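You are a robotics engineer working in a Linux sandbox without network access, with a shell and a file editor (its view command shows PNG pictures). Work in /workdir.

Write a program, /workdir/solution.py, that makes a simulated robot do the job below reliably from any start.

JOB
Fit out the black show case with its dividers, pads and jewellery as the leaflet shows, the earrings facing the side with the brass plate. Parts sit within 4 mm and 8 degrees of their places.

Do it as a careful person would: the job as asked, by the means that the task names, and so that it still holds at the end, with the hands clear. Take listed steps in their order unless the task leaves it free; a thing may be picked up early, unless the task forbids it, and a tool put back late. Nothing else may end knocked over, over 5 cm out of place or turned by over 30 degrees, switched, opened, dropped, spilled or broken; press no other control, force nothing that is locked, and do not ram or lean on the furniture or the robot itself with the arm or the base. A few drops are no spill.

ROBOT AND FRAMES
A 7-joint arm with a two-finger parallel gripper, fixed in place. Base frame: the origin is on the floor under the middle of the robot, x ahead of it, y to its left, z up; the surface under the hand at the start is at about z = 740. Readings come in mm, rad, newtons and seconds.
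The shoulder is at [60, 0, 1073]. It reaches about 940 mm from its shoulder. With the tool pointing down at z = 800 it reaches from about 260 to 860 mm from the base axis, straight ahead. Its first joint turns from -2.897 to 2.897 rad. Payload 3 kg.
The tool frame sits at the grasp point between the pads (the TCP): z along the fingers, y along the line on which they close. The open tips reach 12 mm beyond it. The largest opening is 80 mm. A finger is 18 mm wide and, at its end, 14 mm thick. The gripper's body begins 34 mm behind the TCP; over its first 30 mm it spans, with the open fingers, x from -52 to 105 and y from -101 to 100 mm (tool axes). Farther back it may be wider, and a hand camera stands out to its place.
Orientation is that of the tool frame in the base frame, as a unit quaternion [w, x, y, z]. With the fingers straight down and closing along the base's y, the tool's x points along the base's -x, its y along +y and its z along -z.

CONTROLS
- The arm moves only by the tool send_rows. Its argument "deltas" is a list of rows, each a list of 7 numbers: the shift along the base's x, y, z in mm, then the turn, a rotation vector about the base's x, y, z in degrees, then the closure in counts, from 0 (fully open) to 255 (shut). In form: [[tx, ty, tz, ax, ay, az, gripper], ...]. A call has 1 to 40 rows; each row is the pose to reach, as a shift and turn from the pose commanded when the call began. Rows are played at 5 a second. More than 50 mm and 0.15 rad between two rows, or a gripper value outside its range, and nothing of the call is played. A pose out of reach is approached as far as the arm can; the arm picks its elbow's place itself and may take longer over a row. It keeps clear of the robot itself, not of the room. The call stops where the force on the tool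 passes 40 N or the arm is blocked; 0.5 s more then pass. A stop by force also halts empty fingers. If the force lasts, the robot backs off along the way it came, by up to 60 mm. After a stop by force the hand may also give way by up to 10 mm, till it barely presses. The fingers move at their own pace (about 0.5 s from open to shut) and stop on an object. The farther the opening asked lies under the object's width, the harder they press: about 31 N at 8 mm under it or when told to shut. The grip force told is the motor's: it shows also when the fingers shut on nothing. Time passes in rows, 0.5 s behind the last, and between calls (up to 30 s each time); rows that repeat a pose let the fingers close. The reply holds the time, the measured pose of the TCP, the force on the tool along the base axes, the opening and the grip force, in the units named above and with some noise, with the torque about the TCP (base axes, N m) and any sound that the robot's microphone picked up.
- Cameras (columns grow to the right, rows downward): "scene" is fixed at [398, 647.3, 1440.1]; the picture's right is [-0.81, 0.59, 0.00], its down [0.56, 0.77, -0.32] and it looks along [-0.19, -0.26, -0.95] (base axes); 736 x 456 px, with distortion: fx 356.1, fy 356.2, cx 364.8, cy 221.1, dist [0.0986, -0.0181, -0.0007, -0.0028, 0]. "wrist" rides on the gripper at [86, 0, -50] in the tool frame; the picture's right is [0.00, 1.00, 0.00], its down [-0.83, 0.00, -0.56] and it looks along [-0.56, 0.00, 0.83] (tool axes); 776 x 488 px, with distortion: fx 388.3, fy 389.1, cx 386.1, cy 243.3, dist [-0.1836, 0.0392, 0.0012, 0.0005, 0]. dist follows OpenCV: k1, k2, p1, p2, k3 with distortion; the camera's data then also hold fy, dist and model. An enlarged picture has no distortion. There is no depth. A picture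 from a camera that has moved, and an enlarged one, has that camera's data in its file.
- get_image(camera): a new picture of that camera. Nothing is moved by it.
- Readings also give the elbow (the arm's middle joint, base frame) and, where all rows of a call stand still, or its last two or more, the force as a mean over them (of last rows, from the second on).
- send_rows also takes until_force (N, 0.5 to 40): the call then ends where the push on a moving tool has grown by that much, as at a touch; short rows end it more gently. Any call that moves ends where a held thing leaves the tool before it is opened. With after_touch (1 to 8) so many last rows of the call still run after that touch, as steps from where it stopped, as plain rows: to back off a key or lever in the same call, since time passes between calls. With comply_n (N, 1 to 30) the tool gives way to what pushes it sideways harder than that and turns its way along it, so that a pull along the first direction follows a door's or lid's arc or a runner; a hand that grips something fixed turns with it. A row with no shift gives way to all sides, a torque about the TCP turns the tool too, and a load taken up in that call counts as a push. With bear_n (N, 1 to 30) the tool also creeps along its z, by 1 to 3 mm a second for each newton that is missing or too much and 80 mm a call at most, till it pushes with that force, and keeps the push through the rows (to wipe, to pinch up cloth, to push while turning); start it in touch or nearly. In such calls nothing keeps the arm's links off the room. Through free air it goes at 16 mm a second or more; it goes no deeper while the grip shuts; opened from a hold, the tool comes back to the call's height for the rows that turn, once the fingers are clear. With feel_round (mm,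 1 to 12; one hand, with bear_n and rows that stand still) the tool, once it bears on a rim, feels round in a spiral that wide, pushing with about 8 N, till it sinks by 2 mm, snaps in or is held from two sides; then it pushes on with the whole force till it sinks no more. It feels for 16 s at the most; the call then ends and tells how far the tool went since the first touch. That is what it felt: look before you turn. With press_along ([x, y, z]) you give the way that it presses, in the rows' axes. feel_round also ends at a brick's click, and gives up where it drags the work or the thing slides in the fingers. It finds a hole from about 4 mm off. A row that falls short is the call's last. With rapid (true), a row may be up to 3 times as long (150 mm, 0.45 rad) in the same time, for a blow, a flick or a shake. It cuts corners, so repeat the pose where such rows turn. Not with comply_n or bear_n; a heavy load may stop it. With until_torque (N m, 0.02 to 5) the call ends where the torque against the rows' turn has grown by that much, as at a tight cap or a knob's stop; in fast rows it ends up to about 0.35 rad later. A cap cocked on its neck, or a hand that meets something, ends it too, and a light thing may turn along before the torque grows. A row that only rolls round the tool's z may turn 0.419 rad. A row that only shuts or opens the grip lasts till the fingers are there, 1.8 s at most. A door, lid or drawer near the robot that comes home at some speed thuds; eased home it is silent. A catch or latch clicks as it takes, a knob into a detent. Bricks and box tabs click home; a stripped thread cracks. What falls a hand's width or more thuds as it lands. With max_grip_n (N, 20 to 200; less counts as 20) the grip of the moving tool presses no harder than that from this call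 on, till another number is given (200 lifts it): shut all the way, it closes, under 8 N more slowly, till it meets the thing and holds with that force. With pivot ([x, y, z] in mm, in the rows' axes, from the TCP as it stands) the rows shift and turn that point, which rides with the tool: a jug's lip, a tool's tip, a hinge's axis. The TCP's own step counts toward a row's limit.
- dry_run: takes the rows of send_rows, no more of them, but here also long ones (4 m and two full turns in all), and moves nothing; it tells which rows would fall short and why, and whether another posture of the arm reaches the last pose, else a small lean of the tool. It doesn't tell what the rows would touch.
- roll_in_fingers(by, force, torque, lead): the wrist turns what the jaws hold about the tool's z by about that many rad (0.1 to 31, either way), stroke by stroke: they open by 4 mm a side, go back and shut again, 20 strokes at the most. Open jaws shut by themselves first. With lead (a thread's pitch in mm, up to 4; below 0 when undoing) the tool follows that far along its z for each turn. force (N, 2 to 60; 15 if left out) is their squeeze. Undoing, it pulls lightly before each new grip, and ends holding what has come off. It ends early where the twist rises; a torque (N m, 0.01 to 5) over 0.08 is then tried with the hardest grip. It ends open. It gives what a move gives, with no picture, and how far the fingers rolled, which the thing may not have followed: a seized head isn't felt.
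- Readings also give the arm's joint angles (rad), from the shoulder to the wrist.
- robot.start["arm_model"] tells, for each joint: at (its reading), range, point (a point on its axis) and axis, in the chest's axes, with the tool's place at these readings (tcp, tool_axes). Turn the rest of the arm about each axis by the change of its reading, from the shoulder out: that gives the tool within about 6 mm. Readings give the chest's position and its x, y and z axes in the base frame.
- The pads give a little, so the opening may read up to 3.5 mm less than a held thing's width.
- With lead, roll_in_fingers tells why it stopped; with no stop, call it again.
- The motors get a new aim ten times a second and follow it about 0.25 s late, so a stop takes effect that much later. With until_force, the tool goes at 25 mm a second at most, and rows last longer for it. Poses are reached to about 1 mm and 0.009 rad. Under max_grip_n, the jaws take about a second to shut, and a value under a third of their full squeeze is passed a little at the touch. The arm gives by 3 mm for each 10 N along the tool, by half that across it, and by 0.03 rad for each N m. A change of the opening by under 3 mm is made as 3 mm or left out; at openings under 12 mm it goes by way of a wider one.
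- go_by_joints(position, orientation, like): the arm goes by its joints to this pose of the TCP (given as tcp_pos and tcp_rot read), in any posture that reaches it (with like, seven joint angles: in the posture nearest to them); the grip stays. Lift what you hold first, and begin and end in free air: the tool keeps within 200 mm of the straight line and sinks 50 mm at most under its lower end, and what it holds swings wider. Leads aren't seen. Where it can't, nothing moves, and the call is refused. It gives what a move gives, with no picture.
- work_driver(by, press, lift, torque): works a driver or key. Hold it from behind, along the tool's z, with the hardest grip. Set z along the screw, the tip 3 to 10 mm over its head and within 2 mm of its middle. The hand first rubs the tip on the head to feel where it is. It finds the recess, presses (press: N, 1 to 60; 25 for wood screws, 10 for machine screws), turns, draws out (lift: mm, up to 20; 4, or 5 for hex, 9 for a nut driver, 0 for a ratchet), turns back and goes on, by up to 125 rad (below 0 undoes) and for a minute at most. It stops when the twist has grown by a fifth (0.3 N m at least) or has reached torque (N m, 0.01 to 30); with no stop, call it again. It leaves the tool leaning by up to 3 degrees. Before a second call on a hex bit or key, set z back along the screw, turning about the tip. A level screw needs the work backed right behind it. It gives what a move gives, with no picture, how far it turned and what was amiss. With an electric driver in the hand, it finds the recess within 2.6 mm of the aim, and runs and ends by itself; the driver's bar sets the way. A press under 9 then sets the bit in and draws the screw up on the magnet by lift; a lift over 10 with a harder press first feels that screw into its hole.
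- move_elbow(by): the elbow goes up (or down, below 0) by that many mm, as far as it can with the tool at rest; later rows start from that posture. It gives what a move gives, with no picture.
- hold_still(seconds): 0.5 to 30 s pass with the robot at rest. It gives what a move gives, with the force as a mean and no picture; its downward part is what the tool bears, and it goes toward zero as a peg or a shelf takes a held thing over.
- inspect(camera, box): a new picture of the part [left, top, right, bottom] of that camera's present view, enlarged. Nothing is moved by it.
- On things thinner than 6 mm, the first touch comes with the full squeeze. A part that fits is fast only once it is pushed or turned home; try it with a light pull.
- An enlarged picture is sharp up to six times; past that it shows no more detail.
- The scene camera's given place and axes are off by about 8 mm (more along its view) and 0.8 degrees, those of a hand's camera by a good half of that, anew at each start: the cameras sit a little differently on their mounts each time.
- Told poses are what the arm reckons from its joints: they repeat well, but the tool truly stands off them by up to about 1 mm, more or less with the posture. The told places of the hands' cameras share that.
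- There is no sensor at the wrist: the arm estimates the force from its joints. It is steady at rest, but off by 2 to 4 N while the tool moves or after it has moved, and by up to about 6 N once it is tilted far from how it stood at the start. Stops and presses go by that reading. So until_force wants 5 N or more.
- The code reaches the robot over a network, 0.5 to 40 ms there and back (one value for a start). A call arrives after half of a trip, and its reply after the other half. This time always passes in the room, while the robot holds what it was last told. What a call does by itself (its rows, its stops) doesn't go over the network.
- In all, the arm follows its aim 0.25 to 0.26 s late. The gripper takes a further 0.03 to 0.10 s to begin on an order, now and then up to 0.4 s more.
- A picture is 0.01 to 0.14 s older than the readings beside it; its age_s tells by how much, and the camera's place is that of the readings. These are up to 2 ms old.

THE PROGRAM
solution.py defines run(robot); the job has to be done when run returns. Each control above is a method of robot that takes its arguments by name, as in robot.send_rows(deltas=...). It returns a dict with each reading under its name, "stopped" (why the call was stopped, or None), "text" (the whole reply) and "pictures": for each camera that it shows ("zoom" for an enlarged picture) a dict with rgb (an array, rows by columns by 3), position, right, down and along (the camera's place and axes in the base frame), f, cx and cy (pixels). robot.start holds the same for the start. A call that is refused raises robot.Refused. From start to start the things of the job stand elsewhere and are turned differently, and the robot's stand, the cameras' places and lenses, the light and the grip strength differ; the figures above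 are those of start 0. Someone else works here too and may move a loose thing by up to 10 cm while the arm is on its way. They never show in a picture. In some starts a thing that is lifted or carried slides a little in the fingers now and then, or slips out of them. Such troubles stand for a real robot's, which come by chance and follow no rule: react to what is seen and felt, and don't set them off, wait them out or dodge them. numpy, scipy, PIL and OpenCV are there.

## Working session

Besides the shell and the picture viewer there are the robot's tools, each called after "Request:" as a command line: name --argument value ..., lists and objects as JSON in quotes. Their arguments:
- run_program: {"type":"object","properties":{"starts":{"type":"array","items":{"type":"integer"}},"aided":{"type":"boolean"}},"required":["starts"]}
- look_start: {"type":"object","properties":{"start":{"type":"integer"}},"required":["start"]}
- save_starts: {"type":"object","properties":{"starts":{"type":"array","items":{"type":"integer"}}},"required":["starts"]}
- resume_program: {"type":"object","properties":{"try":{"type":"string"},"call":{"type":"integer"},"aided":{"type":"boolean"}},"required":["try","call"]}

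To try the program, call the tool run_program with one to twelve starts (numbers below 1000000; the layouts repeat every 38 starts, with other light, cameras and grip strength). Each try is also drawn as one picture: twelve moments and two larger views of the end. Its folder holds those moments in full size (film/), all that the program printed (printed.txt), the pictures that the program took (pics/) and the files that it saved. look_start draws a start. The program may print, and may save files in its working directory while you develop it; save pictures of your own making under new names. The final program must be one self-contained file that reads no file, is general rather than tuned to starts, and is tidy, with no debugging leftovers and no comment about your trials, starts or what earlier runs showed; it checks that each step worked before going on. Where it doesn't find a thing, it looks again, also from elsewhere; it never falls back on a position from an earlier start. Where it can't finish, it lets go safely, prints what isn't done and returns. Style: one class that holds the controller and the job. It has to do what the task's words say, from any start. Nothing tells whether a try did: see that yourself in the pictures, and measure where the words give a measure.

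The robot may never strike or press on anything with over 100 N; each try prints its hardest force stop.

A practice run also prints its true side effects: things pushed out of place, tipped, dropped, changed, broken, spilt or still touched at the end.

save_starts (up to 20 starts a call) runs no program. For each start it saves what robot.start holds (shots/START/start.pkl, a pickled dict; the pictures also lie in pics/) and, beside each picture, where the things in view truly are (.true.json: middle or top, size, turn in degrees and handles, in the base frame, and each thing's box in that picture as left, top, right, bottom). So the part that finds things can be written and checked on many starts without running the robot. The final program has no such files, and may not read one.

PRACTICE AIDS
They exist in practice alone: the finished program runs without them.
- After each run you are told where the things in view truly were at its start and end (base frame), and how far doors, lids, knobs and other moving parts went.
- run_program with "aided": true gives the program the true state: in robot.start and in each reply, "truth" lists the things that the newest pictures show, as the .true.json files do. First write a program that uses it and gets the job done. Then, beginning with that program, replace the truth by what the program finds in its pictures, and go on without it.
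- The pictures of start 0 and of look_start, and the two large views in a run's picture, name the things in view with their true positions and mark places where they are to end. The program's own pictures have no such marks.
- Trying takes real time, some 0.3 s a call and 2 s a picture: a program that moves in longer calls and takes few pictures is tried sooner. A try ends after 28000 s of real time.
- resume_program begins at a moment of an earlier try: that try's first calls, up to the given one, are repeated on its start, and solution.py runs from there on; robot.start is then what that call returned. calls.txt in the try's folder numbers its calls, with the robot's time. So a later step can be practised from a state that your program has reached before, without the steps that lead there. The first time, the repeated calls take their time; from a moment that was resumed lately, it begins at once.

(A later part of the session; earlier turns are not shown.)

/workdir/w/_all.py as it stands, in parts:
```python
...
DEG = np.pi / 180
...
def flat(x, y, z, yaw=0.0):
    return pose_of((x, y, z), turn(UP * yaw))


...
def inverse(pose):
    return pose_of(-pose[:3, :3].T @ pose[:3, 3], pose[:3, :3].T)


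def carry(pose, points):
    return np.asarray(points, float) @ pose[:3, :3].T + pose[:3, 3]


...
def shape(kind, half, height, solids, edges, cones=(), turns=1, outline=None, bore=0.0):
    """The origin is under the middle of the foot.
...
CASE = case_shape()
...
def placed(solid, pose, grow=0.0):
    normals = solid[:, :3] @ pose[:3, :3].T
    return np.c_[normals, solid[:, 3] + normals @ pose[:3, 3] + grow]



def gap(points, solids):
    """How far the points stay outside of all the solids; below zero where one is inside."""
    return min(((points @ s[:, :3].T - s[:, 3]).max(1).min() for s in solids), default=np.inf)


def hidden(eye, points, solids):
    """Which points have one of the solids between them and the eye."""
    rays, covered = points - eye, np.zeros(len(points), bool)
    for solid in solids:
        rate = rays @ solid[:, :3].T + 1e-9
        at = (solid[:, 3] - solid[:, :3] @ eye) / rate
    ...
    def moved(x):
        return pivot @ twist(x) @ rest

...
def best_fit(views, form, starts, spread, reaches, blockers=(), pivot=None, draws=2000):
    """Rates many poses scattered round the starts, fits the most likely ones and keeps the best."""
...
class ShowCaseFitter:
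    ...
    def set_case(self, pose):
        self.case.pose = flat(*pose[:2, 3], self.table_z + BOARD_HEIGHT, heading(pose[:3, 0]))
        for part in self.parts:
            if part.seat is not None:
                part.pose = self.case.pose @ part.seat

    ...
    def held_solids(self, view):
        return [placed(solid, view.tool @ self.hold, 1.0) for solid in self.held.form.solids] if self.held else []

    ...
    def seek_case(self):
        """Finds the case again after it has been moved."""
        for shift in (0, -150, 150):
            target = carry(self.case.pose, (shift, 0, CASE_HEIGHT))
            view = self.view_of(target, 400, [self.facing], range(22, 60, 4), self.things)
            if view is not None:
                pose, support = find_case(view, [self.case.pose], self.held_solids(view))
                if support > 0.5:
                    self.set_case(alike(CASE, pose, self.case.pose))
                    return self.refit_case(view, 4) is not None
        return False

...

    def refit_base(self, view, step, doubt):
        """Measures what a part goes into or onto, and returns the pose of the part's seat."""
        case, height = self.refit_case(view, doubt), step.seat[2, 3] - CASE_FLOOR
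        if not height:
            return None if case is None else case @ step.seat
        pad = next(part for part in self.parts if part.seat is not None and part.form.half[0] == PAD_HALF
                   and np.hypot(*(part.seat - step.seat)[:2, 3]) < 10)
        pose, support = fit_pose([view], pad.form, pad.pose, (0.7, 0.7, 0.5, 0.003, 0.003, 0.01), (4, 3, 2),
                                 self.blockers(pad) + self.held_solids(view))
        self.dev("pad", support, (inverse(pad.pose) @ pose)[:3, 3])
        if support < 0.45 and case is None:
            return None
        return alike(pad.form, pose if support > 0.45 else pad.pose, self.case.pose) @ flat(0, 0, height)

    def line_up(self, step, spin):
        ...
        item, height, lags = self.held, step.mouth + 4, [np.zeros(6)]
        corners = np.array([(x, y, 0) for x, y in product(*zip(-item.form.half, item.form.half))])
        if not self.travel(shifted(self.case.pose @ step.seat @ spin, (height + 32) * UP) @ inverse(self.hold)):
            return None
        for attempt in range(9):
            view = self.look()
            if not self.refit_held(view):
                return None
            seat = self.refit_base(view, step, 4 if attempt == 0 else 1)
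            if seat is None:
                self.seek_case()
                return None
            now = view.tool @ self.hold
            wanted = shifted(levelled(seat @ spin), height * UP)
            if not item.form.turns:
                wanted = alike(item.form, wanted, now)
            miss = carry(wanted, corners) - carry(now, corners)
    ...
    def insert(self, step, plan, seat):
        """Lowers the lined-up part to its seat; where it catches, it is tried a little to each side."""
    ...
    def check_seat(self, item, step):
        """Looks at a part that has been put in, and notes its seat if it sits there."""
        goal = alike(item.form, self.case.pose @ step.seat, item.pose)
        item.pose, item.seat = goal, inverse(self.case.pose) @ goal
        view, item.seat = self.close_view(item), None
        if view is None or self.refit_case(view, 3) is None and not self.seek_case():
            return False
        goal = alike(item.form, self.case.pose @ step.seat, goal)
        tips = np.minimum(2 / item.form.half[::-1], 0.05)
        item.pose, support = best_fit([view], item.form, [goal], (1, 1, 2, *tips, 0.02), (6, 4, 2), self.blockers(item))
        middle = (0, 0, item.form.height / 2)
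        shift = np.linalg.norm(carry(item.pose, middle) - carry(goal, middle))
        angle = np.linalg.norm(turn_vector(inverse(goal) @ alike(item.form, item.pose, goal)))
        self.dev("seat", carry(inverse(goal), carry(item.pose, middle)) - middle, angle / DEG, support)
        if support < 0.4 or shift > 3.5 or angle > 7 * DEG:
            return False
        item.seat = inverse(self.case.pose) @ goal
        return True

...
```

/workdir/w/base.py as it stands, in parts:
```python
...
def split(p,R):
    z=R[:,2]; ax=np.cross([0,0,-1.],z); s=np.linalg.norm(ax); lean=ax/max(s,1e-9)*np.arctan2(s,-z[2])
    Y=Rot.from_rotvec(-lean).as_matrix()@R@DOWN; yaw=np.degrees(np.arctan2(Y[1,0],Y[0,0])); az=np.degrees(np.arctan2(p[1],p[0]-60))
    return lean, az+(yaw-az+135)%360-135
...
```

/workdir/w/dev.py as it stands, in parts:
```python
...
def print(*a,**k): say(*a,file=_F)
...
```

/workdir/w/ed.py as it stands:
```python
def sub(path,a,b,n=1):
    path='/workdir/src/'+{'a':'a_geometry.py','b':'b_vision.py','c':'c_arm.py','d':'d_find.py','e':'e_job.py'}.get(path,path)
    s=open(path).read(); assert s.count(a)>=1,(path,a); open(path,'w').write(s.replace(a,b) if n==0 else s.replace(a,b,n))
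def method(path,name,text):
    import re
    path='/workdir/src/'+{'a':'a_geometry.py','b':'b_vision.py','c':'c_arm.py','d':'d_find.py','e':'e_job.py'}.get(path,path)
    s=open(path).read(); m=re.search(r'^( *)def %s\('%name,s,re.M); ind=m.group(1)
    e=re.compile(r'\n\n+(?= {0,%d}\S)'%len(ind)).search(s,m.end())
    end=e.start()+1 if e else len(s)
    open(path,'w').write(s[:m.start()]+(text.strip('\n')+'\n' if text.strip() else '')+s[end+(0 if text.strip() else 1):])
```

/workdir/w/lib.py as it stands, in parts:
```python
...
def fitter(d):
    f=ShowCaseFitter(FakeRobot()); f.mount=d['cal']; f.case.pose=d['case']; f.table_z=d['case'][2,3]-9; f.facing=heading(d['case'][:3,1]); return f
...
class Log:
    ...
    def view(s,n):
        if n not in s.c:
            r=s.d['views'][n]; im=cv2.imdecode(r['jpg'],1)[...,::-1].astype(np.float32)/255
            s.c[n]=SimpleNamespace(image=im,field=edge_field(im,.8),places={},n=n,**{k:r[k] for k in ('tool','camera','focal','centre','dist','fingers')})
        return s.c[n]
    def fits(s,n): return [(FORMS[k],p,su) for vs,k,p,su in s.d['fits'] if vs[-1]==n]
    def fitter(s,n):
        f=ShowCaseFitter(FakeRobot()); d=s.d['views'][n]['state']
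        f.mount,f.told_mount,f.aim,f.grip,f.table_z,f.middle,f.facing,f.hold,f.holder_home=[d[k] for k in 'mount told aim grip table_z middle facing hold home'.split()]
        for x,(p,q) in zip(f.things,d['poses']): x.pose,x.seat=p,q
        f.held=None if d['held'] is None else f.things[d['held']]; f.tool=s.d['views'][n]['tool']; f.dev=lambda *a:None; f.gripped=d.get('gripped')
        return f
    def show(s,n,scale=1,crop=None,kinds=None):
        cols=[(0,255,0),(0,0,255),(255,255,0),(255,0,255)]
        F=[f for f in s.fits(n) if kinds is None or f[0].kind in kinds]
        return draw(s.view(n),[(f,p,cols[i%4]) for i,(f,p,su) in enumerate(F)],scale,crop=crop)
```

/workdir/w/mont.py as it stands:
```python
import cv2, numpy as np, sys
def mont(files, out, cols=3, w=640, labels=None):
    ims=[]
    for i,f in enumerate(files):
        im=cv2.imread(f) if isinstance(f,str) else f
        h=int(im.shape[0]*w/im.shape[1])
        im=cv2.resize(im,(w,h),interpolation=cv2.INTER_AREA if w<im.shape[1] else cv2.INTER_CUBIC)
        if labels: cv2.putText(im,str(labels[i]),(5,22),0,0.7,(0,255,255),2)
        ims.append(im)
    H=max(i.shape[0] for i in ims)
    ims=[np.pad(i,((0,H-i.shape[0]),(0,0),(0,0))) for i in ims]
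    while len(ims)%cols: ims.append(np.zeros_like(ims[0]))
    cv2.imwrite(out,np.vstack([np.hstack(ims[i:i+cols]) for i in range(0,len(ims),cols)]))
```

```bash
cd /workdir; cat w/build.py w/dev.py w/main.py w/main_s.py w/ed.py w/lib.py w/show.py w/world.py w/t13.py w/t18.py w/t20.py; ls; ls tries 2>/dev/null | tail -30
```

```text
import sys,glob,pickle,base64,argparse
a=argparse.ArgumentParser(); a.add_argument('--resume',nargs=2); a.add_argument('--loud',default='examine plan take line_up insert check_seat'); a.add_argument('--main',default='w/main.py'); a.add_argument('--final',action='store_true'); a.add_argument('-v',type=int,default=1); a.add_argument('--nokeep',action='store_true')
a=a.parse_args()
src=''.join(open(f).read() for f in sorted(glob.glob('/workdir/src/*.py')))
if not a.final:
    res=None
    if a.resume:
        L=pickle.load(open(f'/workdir/runs/{a.resume[0]}/log.pkl','rb')); i=int(a.resume[1]); n,st=L['steps'][i]
        res=(n,i,base64.b64encode(pickle.dumps(st)).decode(),base64.b64encode(pickle.dumps(L['start'])).decode()); print('resume',a.resume[0],'call',n)
    src+=f'\nRESUME={res!r}\nLOUD={a.loud!r}\nVERBOSE={a.v}\nKEEP={not a.nokeep}\n'+open('/workdir/w/dev.py').read()+open('/workdir/'+a.main).read()
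compile(src,'solution.py','exec'); open('/workdir/solution.py','w').write(src)


# ======== development harness
import pickle,base64,time,traceback
np.set_printoptions(precision=2,suppress=True,linewidth=200)
_F=open('dev.txt','w',buffering=1); say=print
def print(*a,**k): say(*a,file=_F)
class Counting:
    def __init__(s,robot,n0): s.r=robot; s.start=robot.start; s.Refused=robot.Refused; s.n=n0; s.t=robot.start.get('t',0); s.pic=0; s.truth=robot.start.get('truth')
    def __getattr__(s,k):
        f=getattr(s.r,k)
        def g(**kw):
            s.n+=1; r=f(**kw); s.t=r.get('t',s.t)
            if k=='get_image': s.pic+=1; s.truth=r.get('truth')
            if k=='send_rows' and (r['stopped'] or 'out of reach' in r['text']): print('   ! call',s.n,str(r['stopped']).replace('the force on the tool changed by as much as was asked; the commanded pose now lies on the row\'s line, as far along as the tool got','touch'),'F',r['force'],'open',r['grip_width'],'at',r['tcp_pos'],'' if r['stopped'] else r['text'][:300])
            if k=='send_rows' and ('sound' in r['text'] or 'thud' in r['text'] or 'click' in r['text']): print('   ! sound',s.n,[l for l in r['text'].split('\n') if 'sound' in l or 'thud' in l or 'click' in l])
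            if k=='dry_run' and 'fall short' in r['text'] and VERBOSE>1: print('   dry',r['text'][:200])
            return r
        return g
def state_of(s):
    return dict(mount=s.mount,told=s.told_mount,aim=s.aim,grip=s.grip,table_z=s.table_z,middle=s.middle,facing=s.facing,poses=[(x.pose,x.seat) for x in s.things],held=None if s.held is None else [x is s.held for x in s.things].index(True),hold=s.hold,gripped=s.gripped,home=s.holder_home)
def set_state(s,d):
    s.mount,s.told_mount,s.aim,s.grip,s.table_z,s.middle,s.facing,s.hold,s.holder_home=[d[k] for k in 'mount told aim grip table_z middle facing hold home'.split()]
    for x,(p,q) in zip(s.things,d['poses']): x.pose,x.seat=p,q
    s.gripped=d.get('gripped'); s.held=None if d['held'] is None else s.things[d['held']]
def brief(x):
    if isinstance(x,SimpleNamespace):
        if hasattr(x,'name'): return x.name
        if hasattr(x,'image'): return 'view%d'%x.n
        if hasattr(x,'mouth'): return '%s/%s'%(x.form.kind,x.colour)
        if hasattr(x,'take'): return 'plan(c%.1f lean %.0f/%.0f yaw %.0f/%.0f open %.0f%s)'%(x.cost,tilt_of(x.take@pose_of(axes=TOOL_DOWN))/DEG,tilt_of(x.put@pose_of(axes=TOOL_DOWN))/DEG,heading(-x.take[:3,0])/DEG,heading(-x.put[:3,0])/DEG,x.opening,' drop%.0f'%x.drop*(x.drop>0))
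        return 'ns'
    if isinstance(x,np.ndarray) and x.shape==(4,4): return 'P(%.1f %.1f %.1f y%.2f t%.1f)'%(*x[:3,3],heading(x[:3,0])/DEG,tilt_of(x)/DEG)
    if isinstance(x,(list,tuple)): return '['+','.join(brief(y) for y in x[:4])+']'
    if isinstance(x,(float,np.floating)): return '%.3g'%x
    return str(x)
def run(robot):
    R=Counting(robot,RESUME[0] if RESUME else 0)
    if RESUME:
        R.start=dict(pickle.loads(base64.b64decode(RESUME[3])),**{k:robot.start[k] for k in ('tcp_pos','tcp_rot','force','grip_width','stopped')})
    s=ShowCaseFitter(R); LOG={'views':[],'fits':[],'steps':{}}; t0=time.time(); sup=[]
    if RESUME: set_state(s,pickle.loads(base64.b64decode(RESUME[2])))
    look=s.look
    def lk():
        v=look(); v.n=len(LOG['views']); LOG['views'].append(dict(call=R.n,truth=R.truth,state=state_of(s),jpg=cv2.imencode('.jpg',(v.image[...,::-1]*255+.5).astype(np.uint8),[cv2.IMWRITE_JPEG_QUALITY,97,cv2.IMWRITE_JPEG_SAMPLING_FACTOR,cv2.IMWRITE_JPEG_SAMPLING_FACTOR_444])[1] if KEEP else None,**{k:getattr(v,k) for k in ('tool','camera','focal','centre','dist','fingers')})); return v
    s.look=lk
    bf=globals()['best_fit']
    def bfit(views,form,*a,**k):
        r=bf(views,form,*a,**k); LOG['fits'].append(([v.n for v in views],form.kind,r[0],r[1])); sup.append('%s:%.2f'%(form.kind[:4],r[1])); return r
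    globals()['best_fit']=bfit
    def wrap(name,always):
        f=getattr(s,name)
        def g(*a,**k):
            if name=='fit_part':
                i=[x is a[0] for x in STEPS].index(True); LOG['steps'].setdefault(i,(R.n,state_of(s))); print('== step',i,brief(a[0]),'call',R.n,'t %.0f real %.0f'%(R.t,time.time()-t0))
            n=len(sup); r=f(*a,**k)
            if always or r is None or r is False:
                extra=''
                if name=='refit_held': extra=brief(pose_of(axes=TOOL_DOWN)@s.hold)
                if name=='take': extra='open %.1f'%s.opening
                if name=='insert': extra='F %s'%s.force
                print('  ',name,*[brief(x) for x in a if not isinstance(x,list)][:2],'->',brief(r),' '.join(sup[n:][-6:]),extra,'v%d'%(len(LOG['views'])-1))
            return r
        g.__name__=name; setattr(s,name,g)
    for name in LOUD.split():
        if hasattr(s,name): wrap(name,True)
    for name in 'fit_part travel view_of refit refit_case refit_held refit_base is_there examine seek seek_case take plan line_up'.split():
        if name not in LOUD.split(): wrap(name,False)
    s.dev=lambda *a: print('     ',*[brief(x) if not (isinstance(x,np.ndarray) and x.shape!=(4,4)) else str(x.ravel()) for x in a])
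    try: main(s,RESUME[1] if RESUME else None)
    except Exception as e: traceback.print_exc(file=_F); say('EXC',repr(e))
    finally:
        print('end t %.0f real %.0f'%(R.t,time.time()-t0)); say('seated',sum(p.seat is not None for p in s.parts),'real %.0f'%(time.time()-t0))
        LOG['start']={k:(v if k!='pictures' else {'wrist':{a:b for a,b in v['wrist'].items() if a!='rgb'}}) for k,v in R.start.items() if k not in ('text','truth')}
        pickle.dump(LOG,open('log.pkl','wb'))
def main(s,first):
    if first is None:
        print('prepare',s.prepare(),[x.name for x in s.things if x.pose is None])
    try: s.do_job(first or 0)
    except RuntimeError:
        p=s.tool[:3,3].copy(); p[2]=760
        s.view_of(p,300,[s.facing],range(22,60,4),s.things); s.survey(SURVEY); raise
class Skip(Exception): pass
def main(s,first):
    COLOURS['gone']=((9,.1),(9,.1),(2,3))
    def slipped(item):
        p=s.tool[:3,3].copy(); p[2]=760; T={}
        key={'red':'drum'}.get(item.form.kind,item.form.kind)
        s.open_to(60)
        for d,yaws in ((300,[s.facing]),(200,s.facing+np.array([50,-50,80])*DEG)):
            v=s.view_of(p,d,yaws,range(22,60,4),s.things)
            for t in s.robot.truth: T[(t['name'],tuple(t['centre']))]=t
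        ts=[t for t in T.values() if key in t['name'].replace('earring','') and (item.form.turns in (2,4) or item.colour in t['name'])]
        ts=[t for t in ts if all(o is item or o.pose is None or o.form is not item.form or np.linalg.norm(o.pose[:2,3]-t['centre'][:2])>10 for o in s.parts)]
        print('SLIP',item.name,'at',p,'v',v and v.n,ts); say('SLIP',item.name,[(t['centre'],t['tilt']) for t in ts])
        if ts and ts[0]['tilt']<8 and ts[0]['foot_top_z'][0]<757:
            t=ts[0]; item.pose=flat(*t['centre'][:2],t['foot_top_z'][0]+s.table_z-740,t['yaw']*DEG)
            if item.form is CARD: s.lose(item)
        else:
            item.colour='gone'; item.pose=flat(0,-2000,0); raise Skip()
    s.slipped=slipped
    cs=s.check_seat
    def check(item,step):
        if not cs(item,step):
            say('NOT SEATED',item.name); item.pose=alike(item.form,s.case.pose@step.seat,item.pose); item.seat=inverse(s.case.pose)@item.pose
        return True
    s.check_seat=check
    if first is None: print('prepare',s.prepare(),[x.name for x in s.things if x.pose is None])
    for step in STEPS[first or 0:]:
        if step.seat[2,3]>CASE_FLOOR and not any(p.seat is not None and p.form.half[0]==PAD_HALF and np.hypot(*(p.seat-step.seat)[:2,3])<10 for p in s.parts): continue
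        try:
            if not s.fit_part(step): say('FAILED',step.form.kind,step.colour)
        except Skip: pass
    if s.holder_home is not None: say('home',s.slide_card_holder([np.zeros(3)]))
    s.survey(SURVEY[:1])
def sub(path,a,b,n=1):
    path='/workdir/src/'+{'a':'a_geometry.py','b':'b_vision.py','c':'c_arm.py','d':'d_find.py','e':'e_job.py'}.get(path,path)
    s=open(path).read(); assert s.count(a)>=1,(path,a); open(path,'w').write(s.replace(a,b) if n==0 else s.replace(a,b,n))
def method(path,name,text):
    import re
    path='/workdir/src/'+{'a':'a_geometry.py','b':'b_vision.py','c':'c_arm.py','d':'d_find.py','e':'e_job.py'}.get(path,path)
    s=open(path).read(); m=re.search(r'^( *)def %s\('%name,s,re.M); ind=m.group(1)
    e=re.compile(r'\n\n+(?= {0,%d}\S)'%len(ind)).search(s,m.end())
    end=e.start()+1 if e else len(s)
    open(path,'w').write(s[:m.start()]+(text.strip('\n')+'\n' if text.strip() else '')+s[end+(0 if text.strip() else 1):])
import pickle,sys,numpy as np
_src=''.join(open('/workdir/src/'+f).read() for f in sorted(__import__('os').listdir('/workdir/src')) if f.endswith('.py'))
exec(compile(_src,'/workdir/w/_all.py','exec'),globals())
open('/workdir/w/_all.py','w').write(_src)
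sys.path.insert(0,'/workdir/w')
from mont import mont
np.set_printoptions(precision=2,suppress=True,linewidth=170)
def load(path):
    d=pickle.load(open(path,'rb'))
    for v in d['views'].values(): v.image=v.image.astype(np.float32)/255; v.places={}; v.field=edge_field(v.image,.8)
    return d
def bgr(view): return np.ascontiguousarray((view.image[...,::-1]*255).clip(0,255).astype(np.uint8))
def draw(view,items,scale=2,blockers=(),up=True,crop=None):
    im=cv2.resize(bgr(view),None,fx=scale,fy=scale,interpolation=cv2.INTER_CUBIC)
    allp=[]
    for it in items:
        form,pose=it[:2]; col=it[2] if len(it)>2 else (0,255,0)
        e=visible_edges(view,form,pose,blockers)
        if not len(e): continue
        px=(project(view,carry(inverse(view.camera)@pose,e[:,:3]))+.5)*scale-.5; allp.append(px)
        for p in px: cv2.circle(im,(int(round(p[0]*16)),int(round(p[1]*16))),14,col,-1,cv2.LINE_AA,4)
    if crop and allp:
        a=np.vstack(allp); c=(a.min(0)+a.max(0))/2; h=max((a.max(0)-a.min(0)).max()/2+crop*scale,20)
        im=cv2.getRectSubPix(im,(int(2*h),int(2*h)),(float(c[0]),float(c[1])))
    return np.ascontiguousarray(im[::-1,::-1]) if up else im
def loadc(s):
    import glob
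    p=sorted(glob.glob(f'/workdir/runs/01[01]_start{s}/data.pkl'))[-1]
    d=load(p); m,cs=pickle.load(open(p.replace('data','cal'),'rb'))
    for v in d['views'].values(): v.camera=v.tool@m
    if np.cos(heading(cs[:3,1])-heading(cs[:3,3]))<0: cs=cs@flat(0,0,0,np.pi)
    d['cal']=m; d['case']=cs
    return d
SETS=(13,17,38,41,42,44,49,54,60,62,64,70)
class FakeRobot:
    class Refused(Exception): pass
    def __init__(s): s.start=pickle.load(open('/workdir/shots/0/start.pkl','rb'))
    def dry_run(s,**k): return {'text':'every row is in reach'}
def fitter(d):
    f=ShowCaseFitter(FakeRobot()); f.mount=d['cal']; f.case.pose=d['case']; f.table_z=d['case'][2,3]-9; f.facing=heading(d['case'][:3,1]); return f
def compare(f,T):
    o=''
    for it in f.things:
        if it.pose is None: o+=' MISSING:'+it.name; continue
        c=carry(it.pose,(0,0,it.form.height/2)); key={'long':'long','short':'short','cream':'cream','blue':'blue','red':'red '}.get(it.form.kind,it.form.kind)
        ts=[t for t in T if key in t['name'].replace('earring','') and (it.form.turns in(2,4) or it.colour in t['name'])]
        if not ts or it in f.things[:5]: continue
        t=min(ts,key=lambda t:np.linalg.norm(c-t['centre'])); e=c-t['centre']+[0,0,.7]
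        dy=(heading(it.pose[:3,0])/DEG-t['yaw']); m=360/it.form.turns if it.form.turns else 1e-9; dy=(dy+m/2)%m-m/2
        dt=tilt_of(it.pose)/DEG-t['tilt']
        if np.linalg.norm(e)>1.8 or abs(dy)>1.5 or abs(dt)>2.5: o+=' [%s %s y%.1f t%.0f/%d]'%(it.name,e.round(1),dy,tilt_of(it.pose)/DEG,t['tilt'])
    return o
def ortho(view,frame,half,step):
    u,v=np.meshgrid(*[np.arange(-h,h+step/2,step) for h in half])
    c=sample(view.image,project(view,carry(inverse(view.camera)@frame,np.stack([u,v,0*u],-1))),cv2.INTER_CUBIC)
    return np.ascontiguousarray((c[::-1,:,::-1]*255).clip(0,255).astype(np.uint8))
def grid(im,half,step,every=10):
    for t in range(-int(half[0])//every*every,int(half[0])+1,every):
        x=int((t+half[0])/step); cv2.line(im,(x,0),(x,8 if t%50 else 20),(0,255,255)); cv2.line(im,(x,im.shape[0]-(8 if t%50 else 20)),(x,im.shape[0]),(0,255,255))
    for t in range(-int(half[1])//every*every,int(half[1])+1,every):
        y=int((half[1]-t)/step); cv2.line(im,(0,y),(8 if t%50 else 20,y),(0,255,255)); cv2.line(im,(im.shape[1]-(8 if t%50 else 20),y),(im.shape[1],y),(0,255,255))
    return im
FORMS={f.kind:f for f in (CASE,LONG,SHORT,CREAM,BLUE,RED,RING,BANGLE,CARD,DIVIDER_HOLDER,CARD_HOLDER,BOARD,LEAFLET)}
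class Log:
    def __init__(s,run):
        s.d=pickle.load(open(f'/workdir/runs/{run}/log.pkl','rb')); s.c={}
    def view(s,n):
        if n not in s.c:
            r=s.d['views'][n]; im=cv2.imdecode(r['jpg'],1)[...,::-1].astype(np.float32)/255
            s.c[n]=SimpleNamespace(image=im,field=edge_field(im,.8),places={},n=n,**{k:r[k] for k in ('tool','camera','focal','centre','dist','fingers')})
        return s.c[n]
    def fits(s,n): return [(FORMS[k],p,su) for vs,k,p,su in s.d['fits'] if vs[-1]==n]
    def fitter(s,n):
        f=ShowCaseFitter(FakeRobot()); d=s.d['views'][n]['state']
        f.mount,f.told_mount,f.aim,f.grip,f.table_z,f.middle,f.facing,f.hold,f.holder_home=[d[k] for k in 'mount told aim grip table_z middle facing hold home'.split()]
        for x,(p,q) in zip(f.things,d['poses']): x.pose,x.seat=p,q
        f.held=None if d['held'] is None else f.things[d['held']]; f.tool=s.d['views'][n]['tool']; f.dev=lambda *a:None; f.gripped=d.get('gripped')
        return f
    def show(s,n,scale=1,crop=None,kinds=None):
        cols=[(0,255,0),(0,0,255),(255,255,0),(255,0,255)]
        F=[f for f in s.fits(n) if kinds is None or f[0].kind in kinds]
        return draw(s.view(n),[(f,p,cols[i%4]) for i,(f,p,su) in enumerate(F)],scale,crop=crop)
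import sys; sys.path.insert(0,'/workdir/w')
from lib import *
L=Log(sys.argv[1]); ns=[int(x) for x in sys.argv[2].split(',')]; cols=int(sys.argv[3]) if len(sys.argv)>3 else 2; w=int(sys.argv[4]) if len(sys.argv)>4 else 776
mont([L.show(n,1) for n in ns],'/workdir/w/m.png',cols,w,ns)
from lib import *
from tr import truth
def world(i):
    T=truth(i); f=ShowCaseFitter(FakeRobot()); f.dev=lambda *a:None
    c=[t for t in T if 'case' in t['name']][0]; case=flat(*c['centre'][:2],749,c['yaw']*DEG); f.case.pose=case
    b=case if np.cos(heading(case[:3,1])-heading(case[:3,3]))>0 else case@flat(0,0,0,np.pi)
    f.board.pose=b@flat(0,-65,-9); f.facing=heading(b[:3,1]); f.middle=case[:3,3]
    f.leaflet.pose=b@flat(0,205,-9); f.divider_holder.pose=f.board.pose@flat(0,-110,9); f.card_holder.pose=f.board.pose@flat(280,115,9)
    used=[]
    for it in f.parts:
        key={'red':'drum'}.get(it.form.kind,it.form.kind)
        ts=[t for t in T if key in t['name'].replace('earring','') and (it.form.turns in(2,4) or it.colour in t['name']) and not any(t is u for u in used)]
        if not ts: print('  (no truth for',it.name,')'); continue
        t=ts[0]; used.append(t); p=flat(*t['centre'][:2],t['centre'][2]-it.form.height/2,t['yaw']*DEG)
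        if t['tilt']>5.5 and it.form.half[1]>3:
            ws=f.resting(it.form,p); p=min(ws,key=lambda w:abs(tilt_of(w)/DEG-t['tilt']))
            ax=unit(np.cross(UP,p[:3,2])); R=turn(ax*t['tilt']*DEG)@turn(UP*t['yaw']*DEG); p=pose_of(np.array(t['centre'])-R[:,2]*it.form.height/2,R)
        it.pose=p
    return f
import sys,time; sys.path.insert(0,'/workdir/w')
from world import *
for i in map(int,sys.argv[1:]):
    f=world(i); o=''; t0=time.time()
    for st in STEPS:
        it=f.choose(st)
        if it.pose is None: continue
        p=f.plan(it,f.goals(st),st); r=np.hypot(*(it.pose[:3,3]-f.shoulder)[:2])
        if p is None: o+=' [%s NONE r%.0f t%.0f]'%(it.name,r,tilt_of(it.pose)/DEG)
        elif p.cost>4: o+=' [%s c%.0f r%.0f %.0f/%.0f]'%(it.name,p.cost,r,np.arccos(-p.take[2,2])/DEG,np.arccos(-p.put[2,2])/DEG)
        it.seat=st.seat if p is None else inverse(f.case.pose)@p.goal; it.pose=f.case.pose@it.seat
    print(i,'case r%.0f'%np.hypot(*(f.case.pose[:3,3]-f.shoulder)[:2]),o,'%.0fs'%(time.time()-t0),flush=True)
import sys; sys.path.insert(0,'/workdir/w')
from lib import *
ims=[]
for run,n in zip(sys.argv[1::2],sys.argv[2::2]):
    L=Log(run); n=int(n)
    f=L.fitter(n); v=L.view(n)
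    pose=f.refit_case(v,4); f.refit_held(v)
    a=draw(v,[(CASE,pose)],2,f.blockers(f.case)+f.held_solids(v)); b=draw(v,[(f.held.form,v.tool@f.hold,(0,0,255))],2); m=(b[...,2]>250)&(b[...,1]<60); a[m]=b[m]
    ims.append(a)
    print(pose[:3,3])
cv2.imwrite('/workdir/w/m.png',np.vstack(ims))
import sys; sys.path.insert(0,'/workdir/w')
from lib import *
for run in sys.argv[1:]:
  L=Log(run); P=[]
  for n,r in enumerate(L.d['views']):
    c=[x for x in L.fits(n) if x[0].kind=='case']
    if not c or n<8: continue
    f=L.fitter(n); v=L.view(n)
    for p in f.parts:
        if p.seat is not None: p.seat=shifted(p.seat,-.5*UP)
    f.set_case(f.case.pose)
    p=f.refit_case(v,4)
    P.append((n,r['state']['held'],c[-1][1][:3,3],None if p is None else p[:3,3]))
  med=np.median([p[3] for p in P if p[3] is not None],0); print(run,med)
  old=np.array([p[2]-med for p in P]); new=np.array([p[3]-med for p in P if p[3] is not None]); print(' old',old.std(0),'new',new.std(0),len(old),len(new))
  for n,h,a,b in P:
    if b is None or np.abs(b-med).max()>1.0: print('  ',n,h,a-med,None if b is None else b-med)
pics
runs
shots
solution.py
src
start0
w
```

```bash
cd /workdir; grep -n -A14 "def joined" /tmp/src_015/*.py; grep -n -B2 -A14 "def refit_case" /tmp/src_015/*.py; ls runs | tail -20; du -sh runs; df -h . | tail -1; python -c "import mujoco" ; nproc; grep -h SLIP runs/01[56]*/dev.txt | cut -c1-420
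```

```text
/tmp/src_015/a_geometry.py:276:def joined(form, others):
/tmp/src_015/a_geometry.py-277-    """A shape together with others, each given with its pose in the first one's axes."""
/tmp/src_015/a_geometry.py-278-    edges, solids = [form.edges], list(form.solids)
/tmp/src_015/a_geometry.py-279-    for other, pose in others:
/tmp/src_015/a_geometry.py-280-        turned = (other.edges.reshape(-1, 4, 3) @ pose[:3, :3].T).reshape(-1, 12)
/tmp/src_015/a_geometry.py-281-        turned[:, :3] += pose[:3, 3]
/tmp/src_015/a_geometry.py-282-        edges.append(turned[other.edges[:, 2] == other.height])
/tmp/src_015/a_geometry.py-283-        solids += [placed(solid, pose) for solid in other.solids]
/tmp/src_015/a_geometry.py-284-    return shape(form.kind, form.half, form.height, solids, edges)
/tmp/src_015/a_geometry.py-285-
/tmp/src_015/a_geometry.py-286-
/tmp/src_015/a_geometry.py-287-def gap(points, solids):
/tmp/src_015/a_geometry.py-288-    """How far the points stay outside of all the solids; below zero where one is inside."""
/tmp/src_015/a_geometry.py-289-    return min(((points @ s[:, :3].T - s[:, 3]).max(1).min() for s in solids), default=np.inf)
/tmp/src_015/a_geometry.py-290-
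/tmp/src_015/d_find.py-268-        return [placed(solid, view.tool @ self.hold, 1.0) for solid in self.held.form.solids] if self.held else []
/tmp/src_015/d_find.py-269-
/tmp/src_015/d_find.py:270:    def refit_case(self, view, doubt):
/tmp/src_015/d_find.py-271-        """Measures the case, with the dividers that are in it: its pose as this view shows it."""
/tmp/src_015/d_find.py-272-        dividers = [part for part in self.parts if part.seat is not None and part.form.half[1] == 2]
/tmp/src_015/d_find.py-273-        form = joined(CASE, [(part.form, part.seat) for part in dividers])
/tmp/src_015/d_find.py-274-        blockers = self.solids([self.case, self.board, *dividers], 0.5) + self.held_solids(view)
/tmp/src_015/d_find.py-275-        pose, support = best_fit([view], form, [self.case.pose], (doubt, doubt, 0.5, 0.001, 0.001, doubt / 130),
/tmp/src_015/d_find.py-276-                                 (4 + doubt, 4, 2), blockers, draws=int(400 * doubt))
/tmp/src_015/d_find.py-277-        if support < 0.5:
/tmp/src_015/d_find.py-278-            return None
/tmp/src_015/d_find.py-279-        self.set_case(pose)
/tmp/src_015/d_find.py-280-        return pose
/tmp/src_015/d_find.py-281-
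/tmp/src_015/d_find.py-282-    def seek_case(self):
/tmp/src_015/d_find.py-283-        """Finds the case again after it has been moved."""
/tmp/src_015/d_find.py-284-        for shift in (0, -150, 150):
014_start78
014_start83
014_start85
014_start88
015_start108
015_start77
015_start78
015_start83
016_start114
016_start115
016_start117
016_start118
016_start120
016_start124
016_start125
016_start127
016_start131
016_start134
016_start139
016_start146
2.2G	runs
/dev/vda        252G  4.0G   78G   5% /
2
SLIP blue at [636.9 311.4 760. ] v 69 [{'name': 'blue finger pad', 'centre': [662.0, 272.0, 800.0], 'size': [75.0, 75.0, 42.0], 'yaw': -45.0, 'tilt': 0, 'foot_top_z': [779.0, 821.0]}]
SLIP cream at [410.5 539.8 760. ] v 40 [{'name': 'cream slotted pad', 'centre': [368.0, 575.0, 758.0], 'size': [75.0, 75.0, 19.0], 'yaw': -47.0, 'tilt': 0, 'foot_top_z': [749.0, 768.0]}]
SLIP cream at [367.2 574.  760. ] v 44 [{'name': 'cream slotted pad', 'centre': [368.0, 575.0, 758.0], 'size': [75.0, 75.0, 19.0], 'yaw': -47.0, 'tilt': 0, 'foot_top_z': [749.0, 768.0]}]
SLIP pink card at [669.3 314.3 760. ] v None [{'name': 'pink earring card', 'centre': [677.0, 253.0, 756.0], 'size': [50.0, 5.0, 64.0], 'yaw': -47.0, 'tilt': 104, 'foot_top_z': [746.0, 767.0]}]
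SLIP cream at [423.1 588.3 760. ] v 55 [{'name': 'cream slotted pad', 'centre': [409.0, 604.0, 758.0], 'size': [75.0, 75.0, 19.0], 'yaw': 115.0, 'tilt': 0, 'foot_top_z': [749.0, 768.0]}]
SLIP blue at [399.3 467.2 760. ] v 61 [{'name': 'blue finger pad', 'centre': [364.0, 519.0, 770.0], 'size': [75.0, 75.0, 42.0], 'yaw': -16.0, 'tilt': 0, 'foot_top_z': [749.0, 791.0]}]
```

```bash
cd /workdir; cp -r src /tmp/src_016; cat > /tmp/e1.py <<'EOF'
import sys; sys.path.insert(0,'/workdir/w')
from ed import *
sub('a','''    return np.c_[normals, solid[:, 3] + normals @ pose[:3, 3] + grow]


''','''    return np.c_[normals, solid[:, 3] + normals @ pose[:3, 3] + grow]


def joined(form, others):
    """A shape together with the tops of others, each given with its pose in the first one's axes."""
    edges, solids = [form.edges], list(form.solids)
    for other, pose in others:
        turned = (other.edges.reshape(-1, 4, 3) @ pose[:3, :3].T).reshape(-1, 12)
        turned[:, :3] += pose[:3, 3]
        edges.append(turned[other.edges[:, 2] == other.height])
        solids += [placed(solid, pose) for solid in other.solids]
    return shape(form.kind, form.half, form.height, solids, edges)

''')
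method('d','refit_case','''
    def refit_case(self, view):
        """Measures the case, with the dividers that are in it, and returns its pose as this view shows it."""
        dividers = [part for part in self.parts if part.seat is not None and part.form.half[1] == 2]
        form = joined(CASE, [(part.form, part.seat) for part in dividers])
        blockers = self.solids([self.case, self.board, *dividers], 0.3) + self.held_solids(view)
        (pose, support), moved = (
            best_fit([view], form, [self.case.pose], (doubt, doubt, 0.3, 0.002, 0.002, doubt / 150),
                     (4 + doubt, 4, 2), blockers, draws=400 * doubt) for doubt in (1, 4))
        if moved[1] > support + 0.05:
            pose, support = moved
        if support < 0.55:
            return None
        self.set_case(pose)
        return pose
''')
sub('d','self.refit_case(view, 4)','self.refit_case(view)')
sub('e','self.refit_case(view, doubt)','self.refit_case(view)')
sub('e','self.refit_case(view, 3)','self.refit_case(view)')
sub('e','def refit_base(self, view, step, doubt)','def refit_base(self, view, step)')
sub('e','self.refit_base(view, step, 4 if attempt == 0 else 1)','self.refit_base(view, step)')
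EOF
python /tmp/e1.py; cat > w/t20.py <<'EOF'
import sys; sys.path.insert(0,'/workdir/w')
from lib import *
for run in sys.argv[1:]:
  L=Log(run); P=[]; last=None
  for n,r in enumerate(L.d['views']):
    c=[x for x in L.fits(n) if x[0].kind=='case']
    if not c or n<8: continue
    f=L.fitter(n); v=L.view(n)
    if last is not None: f.set_case(last)
    p=f.refit_case(v); last=f.case.pose
    P.append((n,r['state']['held'],c[-1][1][:3,3],None if p is None else p[:3,3]))
  med=np.median([p[3] for p in P if p[3] is not None],0); print(run,med)
  old=np.array([p[2]-med for p in P]); new=np.array([p[3]-med for p in P if p[3] is not None]); print(' old',old.std(0),'new',new.std(0),len(old),len(new))
  for n,h,a,b in P:
    if b is None or np.abs(b-med).max()>1.0: print('  ',n,h,a-med,None if b is None else b-med)
EOF
export OMP_NUM_THREADS=1; (python w/t20.py 016_start131 016_start118 016_start124 > /tmp/a.txt &  python w/t20.py 016_start134 016_start146 016_start120 > /tmp/b.txt; wait); cat /tmp/a.txt /tmp/b.txt
```

```text
016_start131 [564.31 539.69 748.97]
 old [1.27 2.61 1.25] new [0.31 0.42 0.32] 166 166
   11 5 [-0.43 -1.13 -0.91] [-0.45 -1.13 -0.87]
   12 5 [-0.49 -0.9  -1.16] [-0.51 -0.9  -1.11]
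   13 5 [-0.57 -0.98 -1.15] [-0.58 -0.95 -1.11]
   14 5 [-0.49 -0.95 -1.17] [-0.51 -0.93 -1.12]
   15 5 [-0.52 -0.94 -1.19] [-0.53 -0.91 -1.15]
   16 5 [-0.52 -0.94 -1.15] [-0.55 -0.95 -1.09]
   17 5 [-0.83 -0.8  -1.16] [-0.83 -0.76 -1.12]
   19 None [ 0.01 -1.1  -0.49] [ 0.06 -1.12 -0.48]
   216 None [ 1.08  0.32 -0.03] [1.12 0.29 0.01]
016_start118 [608.09 325.41 749.17]
 old [0.36 0.3  0.33] new [0.27 0.24 0.18] 75 75
016_start124 [618.15 390.4  748.27]
 old [0.3  0.31 0.26] new [0.21 0.27 0.24] 78 78
016_start134 [571.27 371.91 748.35]
 old [0.64 0.67 0.41] new [0.22 0.23 0.25] 91 91
016_start146 [656.06 363.39 748.88]
 old [0.27 0.25 0.37] new [0.22 0.21 0.21] 72 72
016_start120 [528.97 399.91 748.77]
 old [0.42 0.24 0.36] new [0.37 0.26 0.29] 104 104
   157 None [-0.47 -0.58 -0.3 ] [-0.41 -1.03 -0.13]
```

```bash
cd /workdir; for r in 118 124 134 146 131 117; do echo == $r; grep -E "check_seat.*card|seat \[" runs/016_start$r/dev.txt | tail -6 | cut -c1-200; done
```

```text
== 118
      seat [ 1.28 -0.2  -2.26] 1.41 0.415
   check_seat black card card/black -> True case:0.87 card:0.42  v97
      seat [ 0.25 -1.08  1.15] 4.5 0.71
   check_seat teal card card/teal -> True case:0.82 card:0.71  v104
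      seat [-0.75 -2.46  1.9 ] 4.07 0.802
   check_seat pink card card/pink -> True case:0.78 card:0.80  v120
== 124
      seat [ 0.34 -1.19  1.27] 4.27 0.973
   check_seat black card card/black -> True case:0.92 card:0.97  v97
      seat [-1.37 -1.45  1.14] 3.65 0.98
   check_seat teal card card/teal -> True case:0.83 card:0.98  v110
      seat [-0.99 -2.05  1.41] 3.8 0.941
   check_seat pink card card/pink -> True case:0.78 card:0.94  v121
== 134
      seat [ 1.68  0.22 -1.83] 1.43 0.445
   check_seat black card card/black -> True case:0.90 card:0.45  v113
      seat [ 0.5  -1.35  1.47] 4.33 0.748
   check_seat teal card card/teal -> True case:0.74 card:0.75  v125
      seat [ 0.15 -2.39  1.  ] 2.85 0.694
   check_seat pink card card/pink -> True case:0.78 card:0.69  v134
== 146
      seat [-0.05 -1.32  1.12] 4.38 0.836
   check_seat black card card/black -> True case:0.93 card:0.84  v94
      seat [-0.17 -1.33  1.71] 4.23 0.861
   check_seat teal card card/teal -> True case:0.84 card:0.86  v105
      seat [-0.04 -1.99  1.78] 0.54 0.69
   check_seat pink card card/pink -> True case:0.86 card:0.69  v117
== 131
      seat [0.53 0.04 1.12] 1.01 0.921
      seat [0.13 0.19 0.45] 0.653 0.739
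      seat [-0.46 -2.03  3.14] 1.79 0.755
   check_seat black card card/black -> False case:0.93 card:0.76  v207
      seat [-0.22 -1.58  2.37] 4.27 0.92
   check_seat teal card card/teal -> True case:0.90 card:0.92  v216
== 117
      seat [0.78 0.34 0.07] 1.04 0.734
      seat [-0.41 -0.49  0.78] 0.798 0.922
      seat [ 0.56 -1.08  1.59] 4.68 0.953
   check_seat black card card/black -> True case:0.89 card:0.95  v105
      seat [-1.39 -1.81  3.  ] 2.65 0.782
   check_seat pink card card/pink -> False case:0.81 card:0.78  v110
```

```bash
cd /workdir; cat > w/t23.py <<'EOF'
import sys; sys.path.insert(0,'/workdir/w')
from lib import *
for run in sys.argv[1:]:
    L=Log(run); T={}
    for r in L.d['views']:
        seen={}
        for t in r['truth'] or []:
            k=t['name']; seen.setdefault(k,[]).append(t)
        T.update(seen)
    c=[v for k,v in T.items() if 'case' in k][0][0]; case=flat(*c['centre'][:2],749,c['yaw']*DEG)
    print(run,c['centre'],c['yaw'])
    for k,v in T.items():
        if 'card' in k or 'cream' in k:
            for t in v: print('   ',k,carry(inverse(case),t['centre']).round(1),(t['yaw']-c['yaw']+180)%360-180,t['tilt'],t['foot_top_z'])
EOF
export OMP_NUM_THREADS=1; python w/t23.py 016_start117 016_start131 016_start124 016_start118; python - <<'EOF'
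import sys; sys.path.insert(0,'/workdir/w')
from lib import *
ims=[]
for run,n in (('016_start118',97),('016_start134',113),('016_start131',207),('016_start117',110)):
    L=Log(run); ims.append(L.show(n,1,kinds=['card']))
mont(ims,'/workdir/w/m.png',2,776,[1,2,3,4])
EOF
```

```text
016_start117 [449.0, 481.0, 764.0] -46.0
    cream slotted pad [-298.8  139.8    5. ] -1.0 8 [740.0, 769.0]
    cream slotted pad [ 0.  40.3 15. ] 0.0 0 [755.0, 774.0]
    cream slotted pad [-81.3  41.   15. ] 0.0 0 [755.0, 774.0]
    pink earring card [-82.   37.5  45. ] 0.0 4 [762.0, 826.0]
    black earring card [ 0.1 37.5 45. ] 0.0 4 [762.0, 826.0]
    teal earring card [280.   43.8  36. ] 0.0 6 [753.0, 817.0]
016_start131 [564.0, 541.0, 764.0] 127.0
    cream slotted pad [ 0.1 40.  15. ] 179.0 0 [755.0, 774.0]
    cream slotted pad [80.1 39.8 15. ] -180.0 0 [755.0, 774.0]
    cream slotted pad [-79.3  41.   15. ] -180.0 0 [755.0, 774.0]
    pink earring card [-363.4  -66.8   36. ] -174.0 6 [753.0, 817.0]
    black earring card [-0.1 36.4 45. ] -1.0 4 [762.0, 826.0]
    teal earring card [79.9 36.2 45. ] 0.0 4 [762.0, 826.0]
016_start124 [619.0, 390.0, 764.0] -46.0
    cream slotted pad [78.5 41.  15. ] -180.0 0 [755.0, 774.0]
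    cream slotted pad [-0.7 41.  15. ] 0.0 0 [755.0, 774.0]
    cream slotted pad [-81.3  39.6  15. ] 0.0 0 [755.0, 774.0]
    pink earring card [-82.   36.1  45. ] 0.0 4 [762.0, 826.0]
    black earring card [-0.6 36.8 45. ] 0.0 4 [762.0, 826.0]
    teal earring card [77.8 37.4 45. ] 0.0 4 [762.0, 826.0]
016_start118 [608.0, 325.0, 764.0] -45.0
    cream slotted pad [-0.7 40.3 15. ] 0.0 0 [755.0, 774.0]
    cream slotted pad [80.6 41.  15. ] -180.0 0 [755.0, 774.0]
    cream slotted pad [-80.6  41.   15. ] -180.0 0 [755.0, 774.0]
    pink earring card [-81.3  37.5  45. ] 0.0 4 [762.0, 826.0]
    black earring card [-8.5 36.8 45. ] 0.0 4 [762.0, 826.0]
    teal earring card [80.6 36.8 45. ] 0.0 4 [762.0, 826.0]
```

View /workdir/w/m.png

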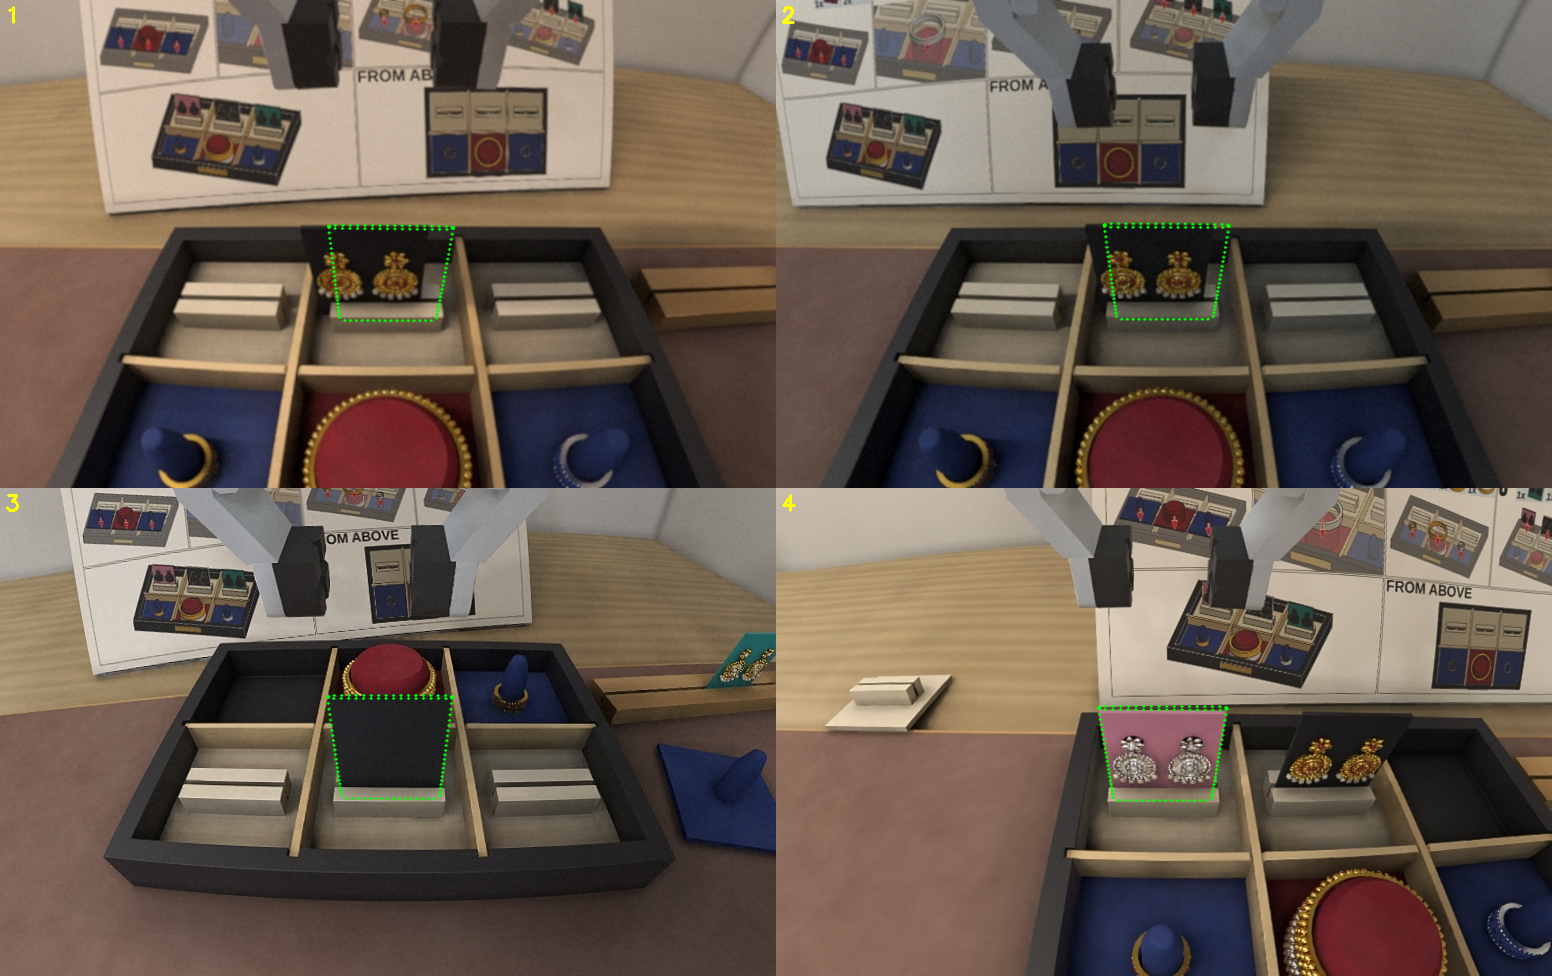

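```bash
cd /workdir; cat runs/016_*/dev.txt | grep -B1 "check_seat" | grep -v "^--" | paste - - | python -c "
import sys,re,collections,numpy as np
D=collections.defaultdict(list)
for l in sys.stdin:
    m=re.match(r'\s*seat \[(.*?)\] (\S+) (\S+)\s+check_seat .*? (\w+)/',l)
    if m: D[m.group(4)].append([*map(float,m.group(1).split()),float(m.group(2)),float(m.group(3))])
np.set_printoptions(precision=2,suppress=True)
for k,v in D.items():
    v=np.array(v); print(k,len(v),'mean',v.mean(0),'min',v.min(0),'max',v.max(0))
"; cat runs/016_start125/dev.txt | grep -n -A25 "step 10" | cut -c1-220 | head -70
```

```text
long 12 mean [0.   0.37 0.75 1.33 0.98] min [ 0.   -0.02  0.28  0.93  0.96] max [0.   0.74 1.36 1.77 1.  ]
short 24 mean [0.01 0.11 0.64 1.37 0.97] min [-0.   -0.38 -0.42  0.37  0.93] max [0.14 0.62 2.63 3.35 0.99]
cream 32 mean [-0.01 -0.07 -0.26  0.6   0.9 ] min [-1.38 -0.87 -1.27  0.13  0.81] max [1.04 1.   1.84 1.53 0.98]
blue 20 mean [-0.03  0.13  0.33  0.39  0.81] min [-0.74 -0.53 -0.56  0.06  0.74] max [0.85 1.16 2.   0.68 0.88]
red 12 mean [0.08 0.07 0.62 0.36 0.71] min [-0.61 -1.02 -0.16  0.12  0.67] max [0.41 0.77 2.07 0.73 0.77]
bangle 24 mean [ 0.28 -0.3   0.05  1.91  0.71] min [-0.68 -1.54 -1.03  0.47  0.63] max [1.69 0.36 1.29 4.   0.79]
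ring 19 mean [ 0.09 -0.25  0.61  0.83  0.88] min [-0.95 -1.16  0.14  0.13  0.8 ] max [1.12 0.43 1.12 2.61 0.93]
card 25 mean [-0.04 -1.34  1.26  3.35  0.76] min [-2.23 -2.46 -2.26  0.54  0.4 ] max [1.68 0.25 3.14 5.06 0.98]
179:== step 10 ring/gold call 351 t 465 real 882
180-   examine gold ring -> view81 ring:0.52 ring:0.52 ring:0.95 ring:0.94  v81
181-   plan gold ring ring/gold -> None   v81
182-   plan gold ring -> None   v81
183-   bring_nearer gold ring view81 -> False   v81
184-   examine gold ring -> view82 ring:0.51 ring:0.49 ring:0.91 ring:0.96  v82
185-   plan gold ring ring/gold -> plan(c4.2 lean 22/8 yaw 165/1 open 34 drop2)   v82
186-   ! call 389 stopped in row 9: touch F [3.3, -1.8, 0.5] open 33.6 at [471.7, 115.0, 761.6] 
187-   take gold ring plan(c4.2 lean 22/8 yaw 165/1 open 34 drop2) -> False card:0.54 bang:0.55 ring:0.58 ring:0.69 ring:0.69 ring:0.58 open 33.6 v86
188-   examine gold ring -> view87 ring:0.49 ring:0.50 ring:0.92 ring:0.96  v87
189-   plan gold ring ring/gold -> plan(c4.0 lean 21/8 yaw 166/1 open 34 drop2)   v87
190-   ! call 411 stopped in row 9: touch F [2.9, -1.4, 0.2] open 33.6 at [471.8, 114.2, 760.7] 
191-   take gold ring plan(c4.0 lean 21/8 yaw 166/1 open 34 drop2) -> False bang:0.56 ring:0.58 ring:0.59 ring:0.69 ring:0.70 ring:0.58 open 33.6 v91
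192-   examine gold ring -> view92 ring:0.50 ring:0.50 ring:0.93 ring:0.95  v92
193-   plan gold ring ring/gold -> plan(c4.0 lean 22/8 yaw 167/1 open 34 drop2)   v92
194-   ! call 433 stopped in row 9: touch F [1.8, -1.9, 0.6] open 33.6 at [472.6, 116.1, 760.3] 
195-   take gold ring plan(c4.0 lean 22/8 yaw 167/1 open 34 drop2) -> False ring:0.63 ring:0.51 ring:0.56 ring:0.67 ring:0.67 ring:0.63 open 33.6 v96
196-   examine gold ring -> view97 ring:0.53 ring:0.46 ring:0.94 ring:0.94  v97
197-   plan gold ring ring/gold -> plan(c5.2 lean 28/8 yaw -177/1 open 34 drop2)   v97
198-   ! call 455 stopped in row 9: touch F [3.0, -1.7, 0.6] open 33.6 at [472.0, 115.0, 760.0] 
199-   view_of [ 620.35 -156.65  754.08] 400 -> None   v98
200-   view_of [ 625.76 -446.6   754.08] 400 -> None   v98
201-   view_of [614.94 133.3  754.08] 400 -> None   v98
202-   take gold ring plan(c5.2 lean 28/8 yaw -177/1 open 34 drop2) -> False ring:0.34 ring:0.45 ring:0.65 ring:0.66 open 33.6 v98
203-   examine gold ring -> view99 ring:0.36 ring:0.42 ring:0.90 ring:0.90  v99
204-   plan gold ring ring/gold -> plan(c5.0 lean 24/8 yaw 169/1 open 34 drop2)   v99
```

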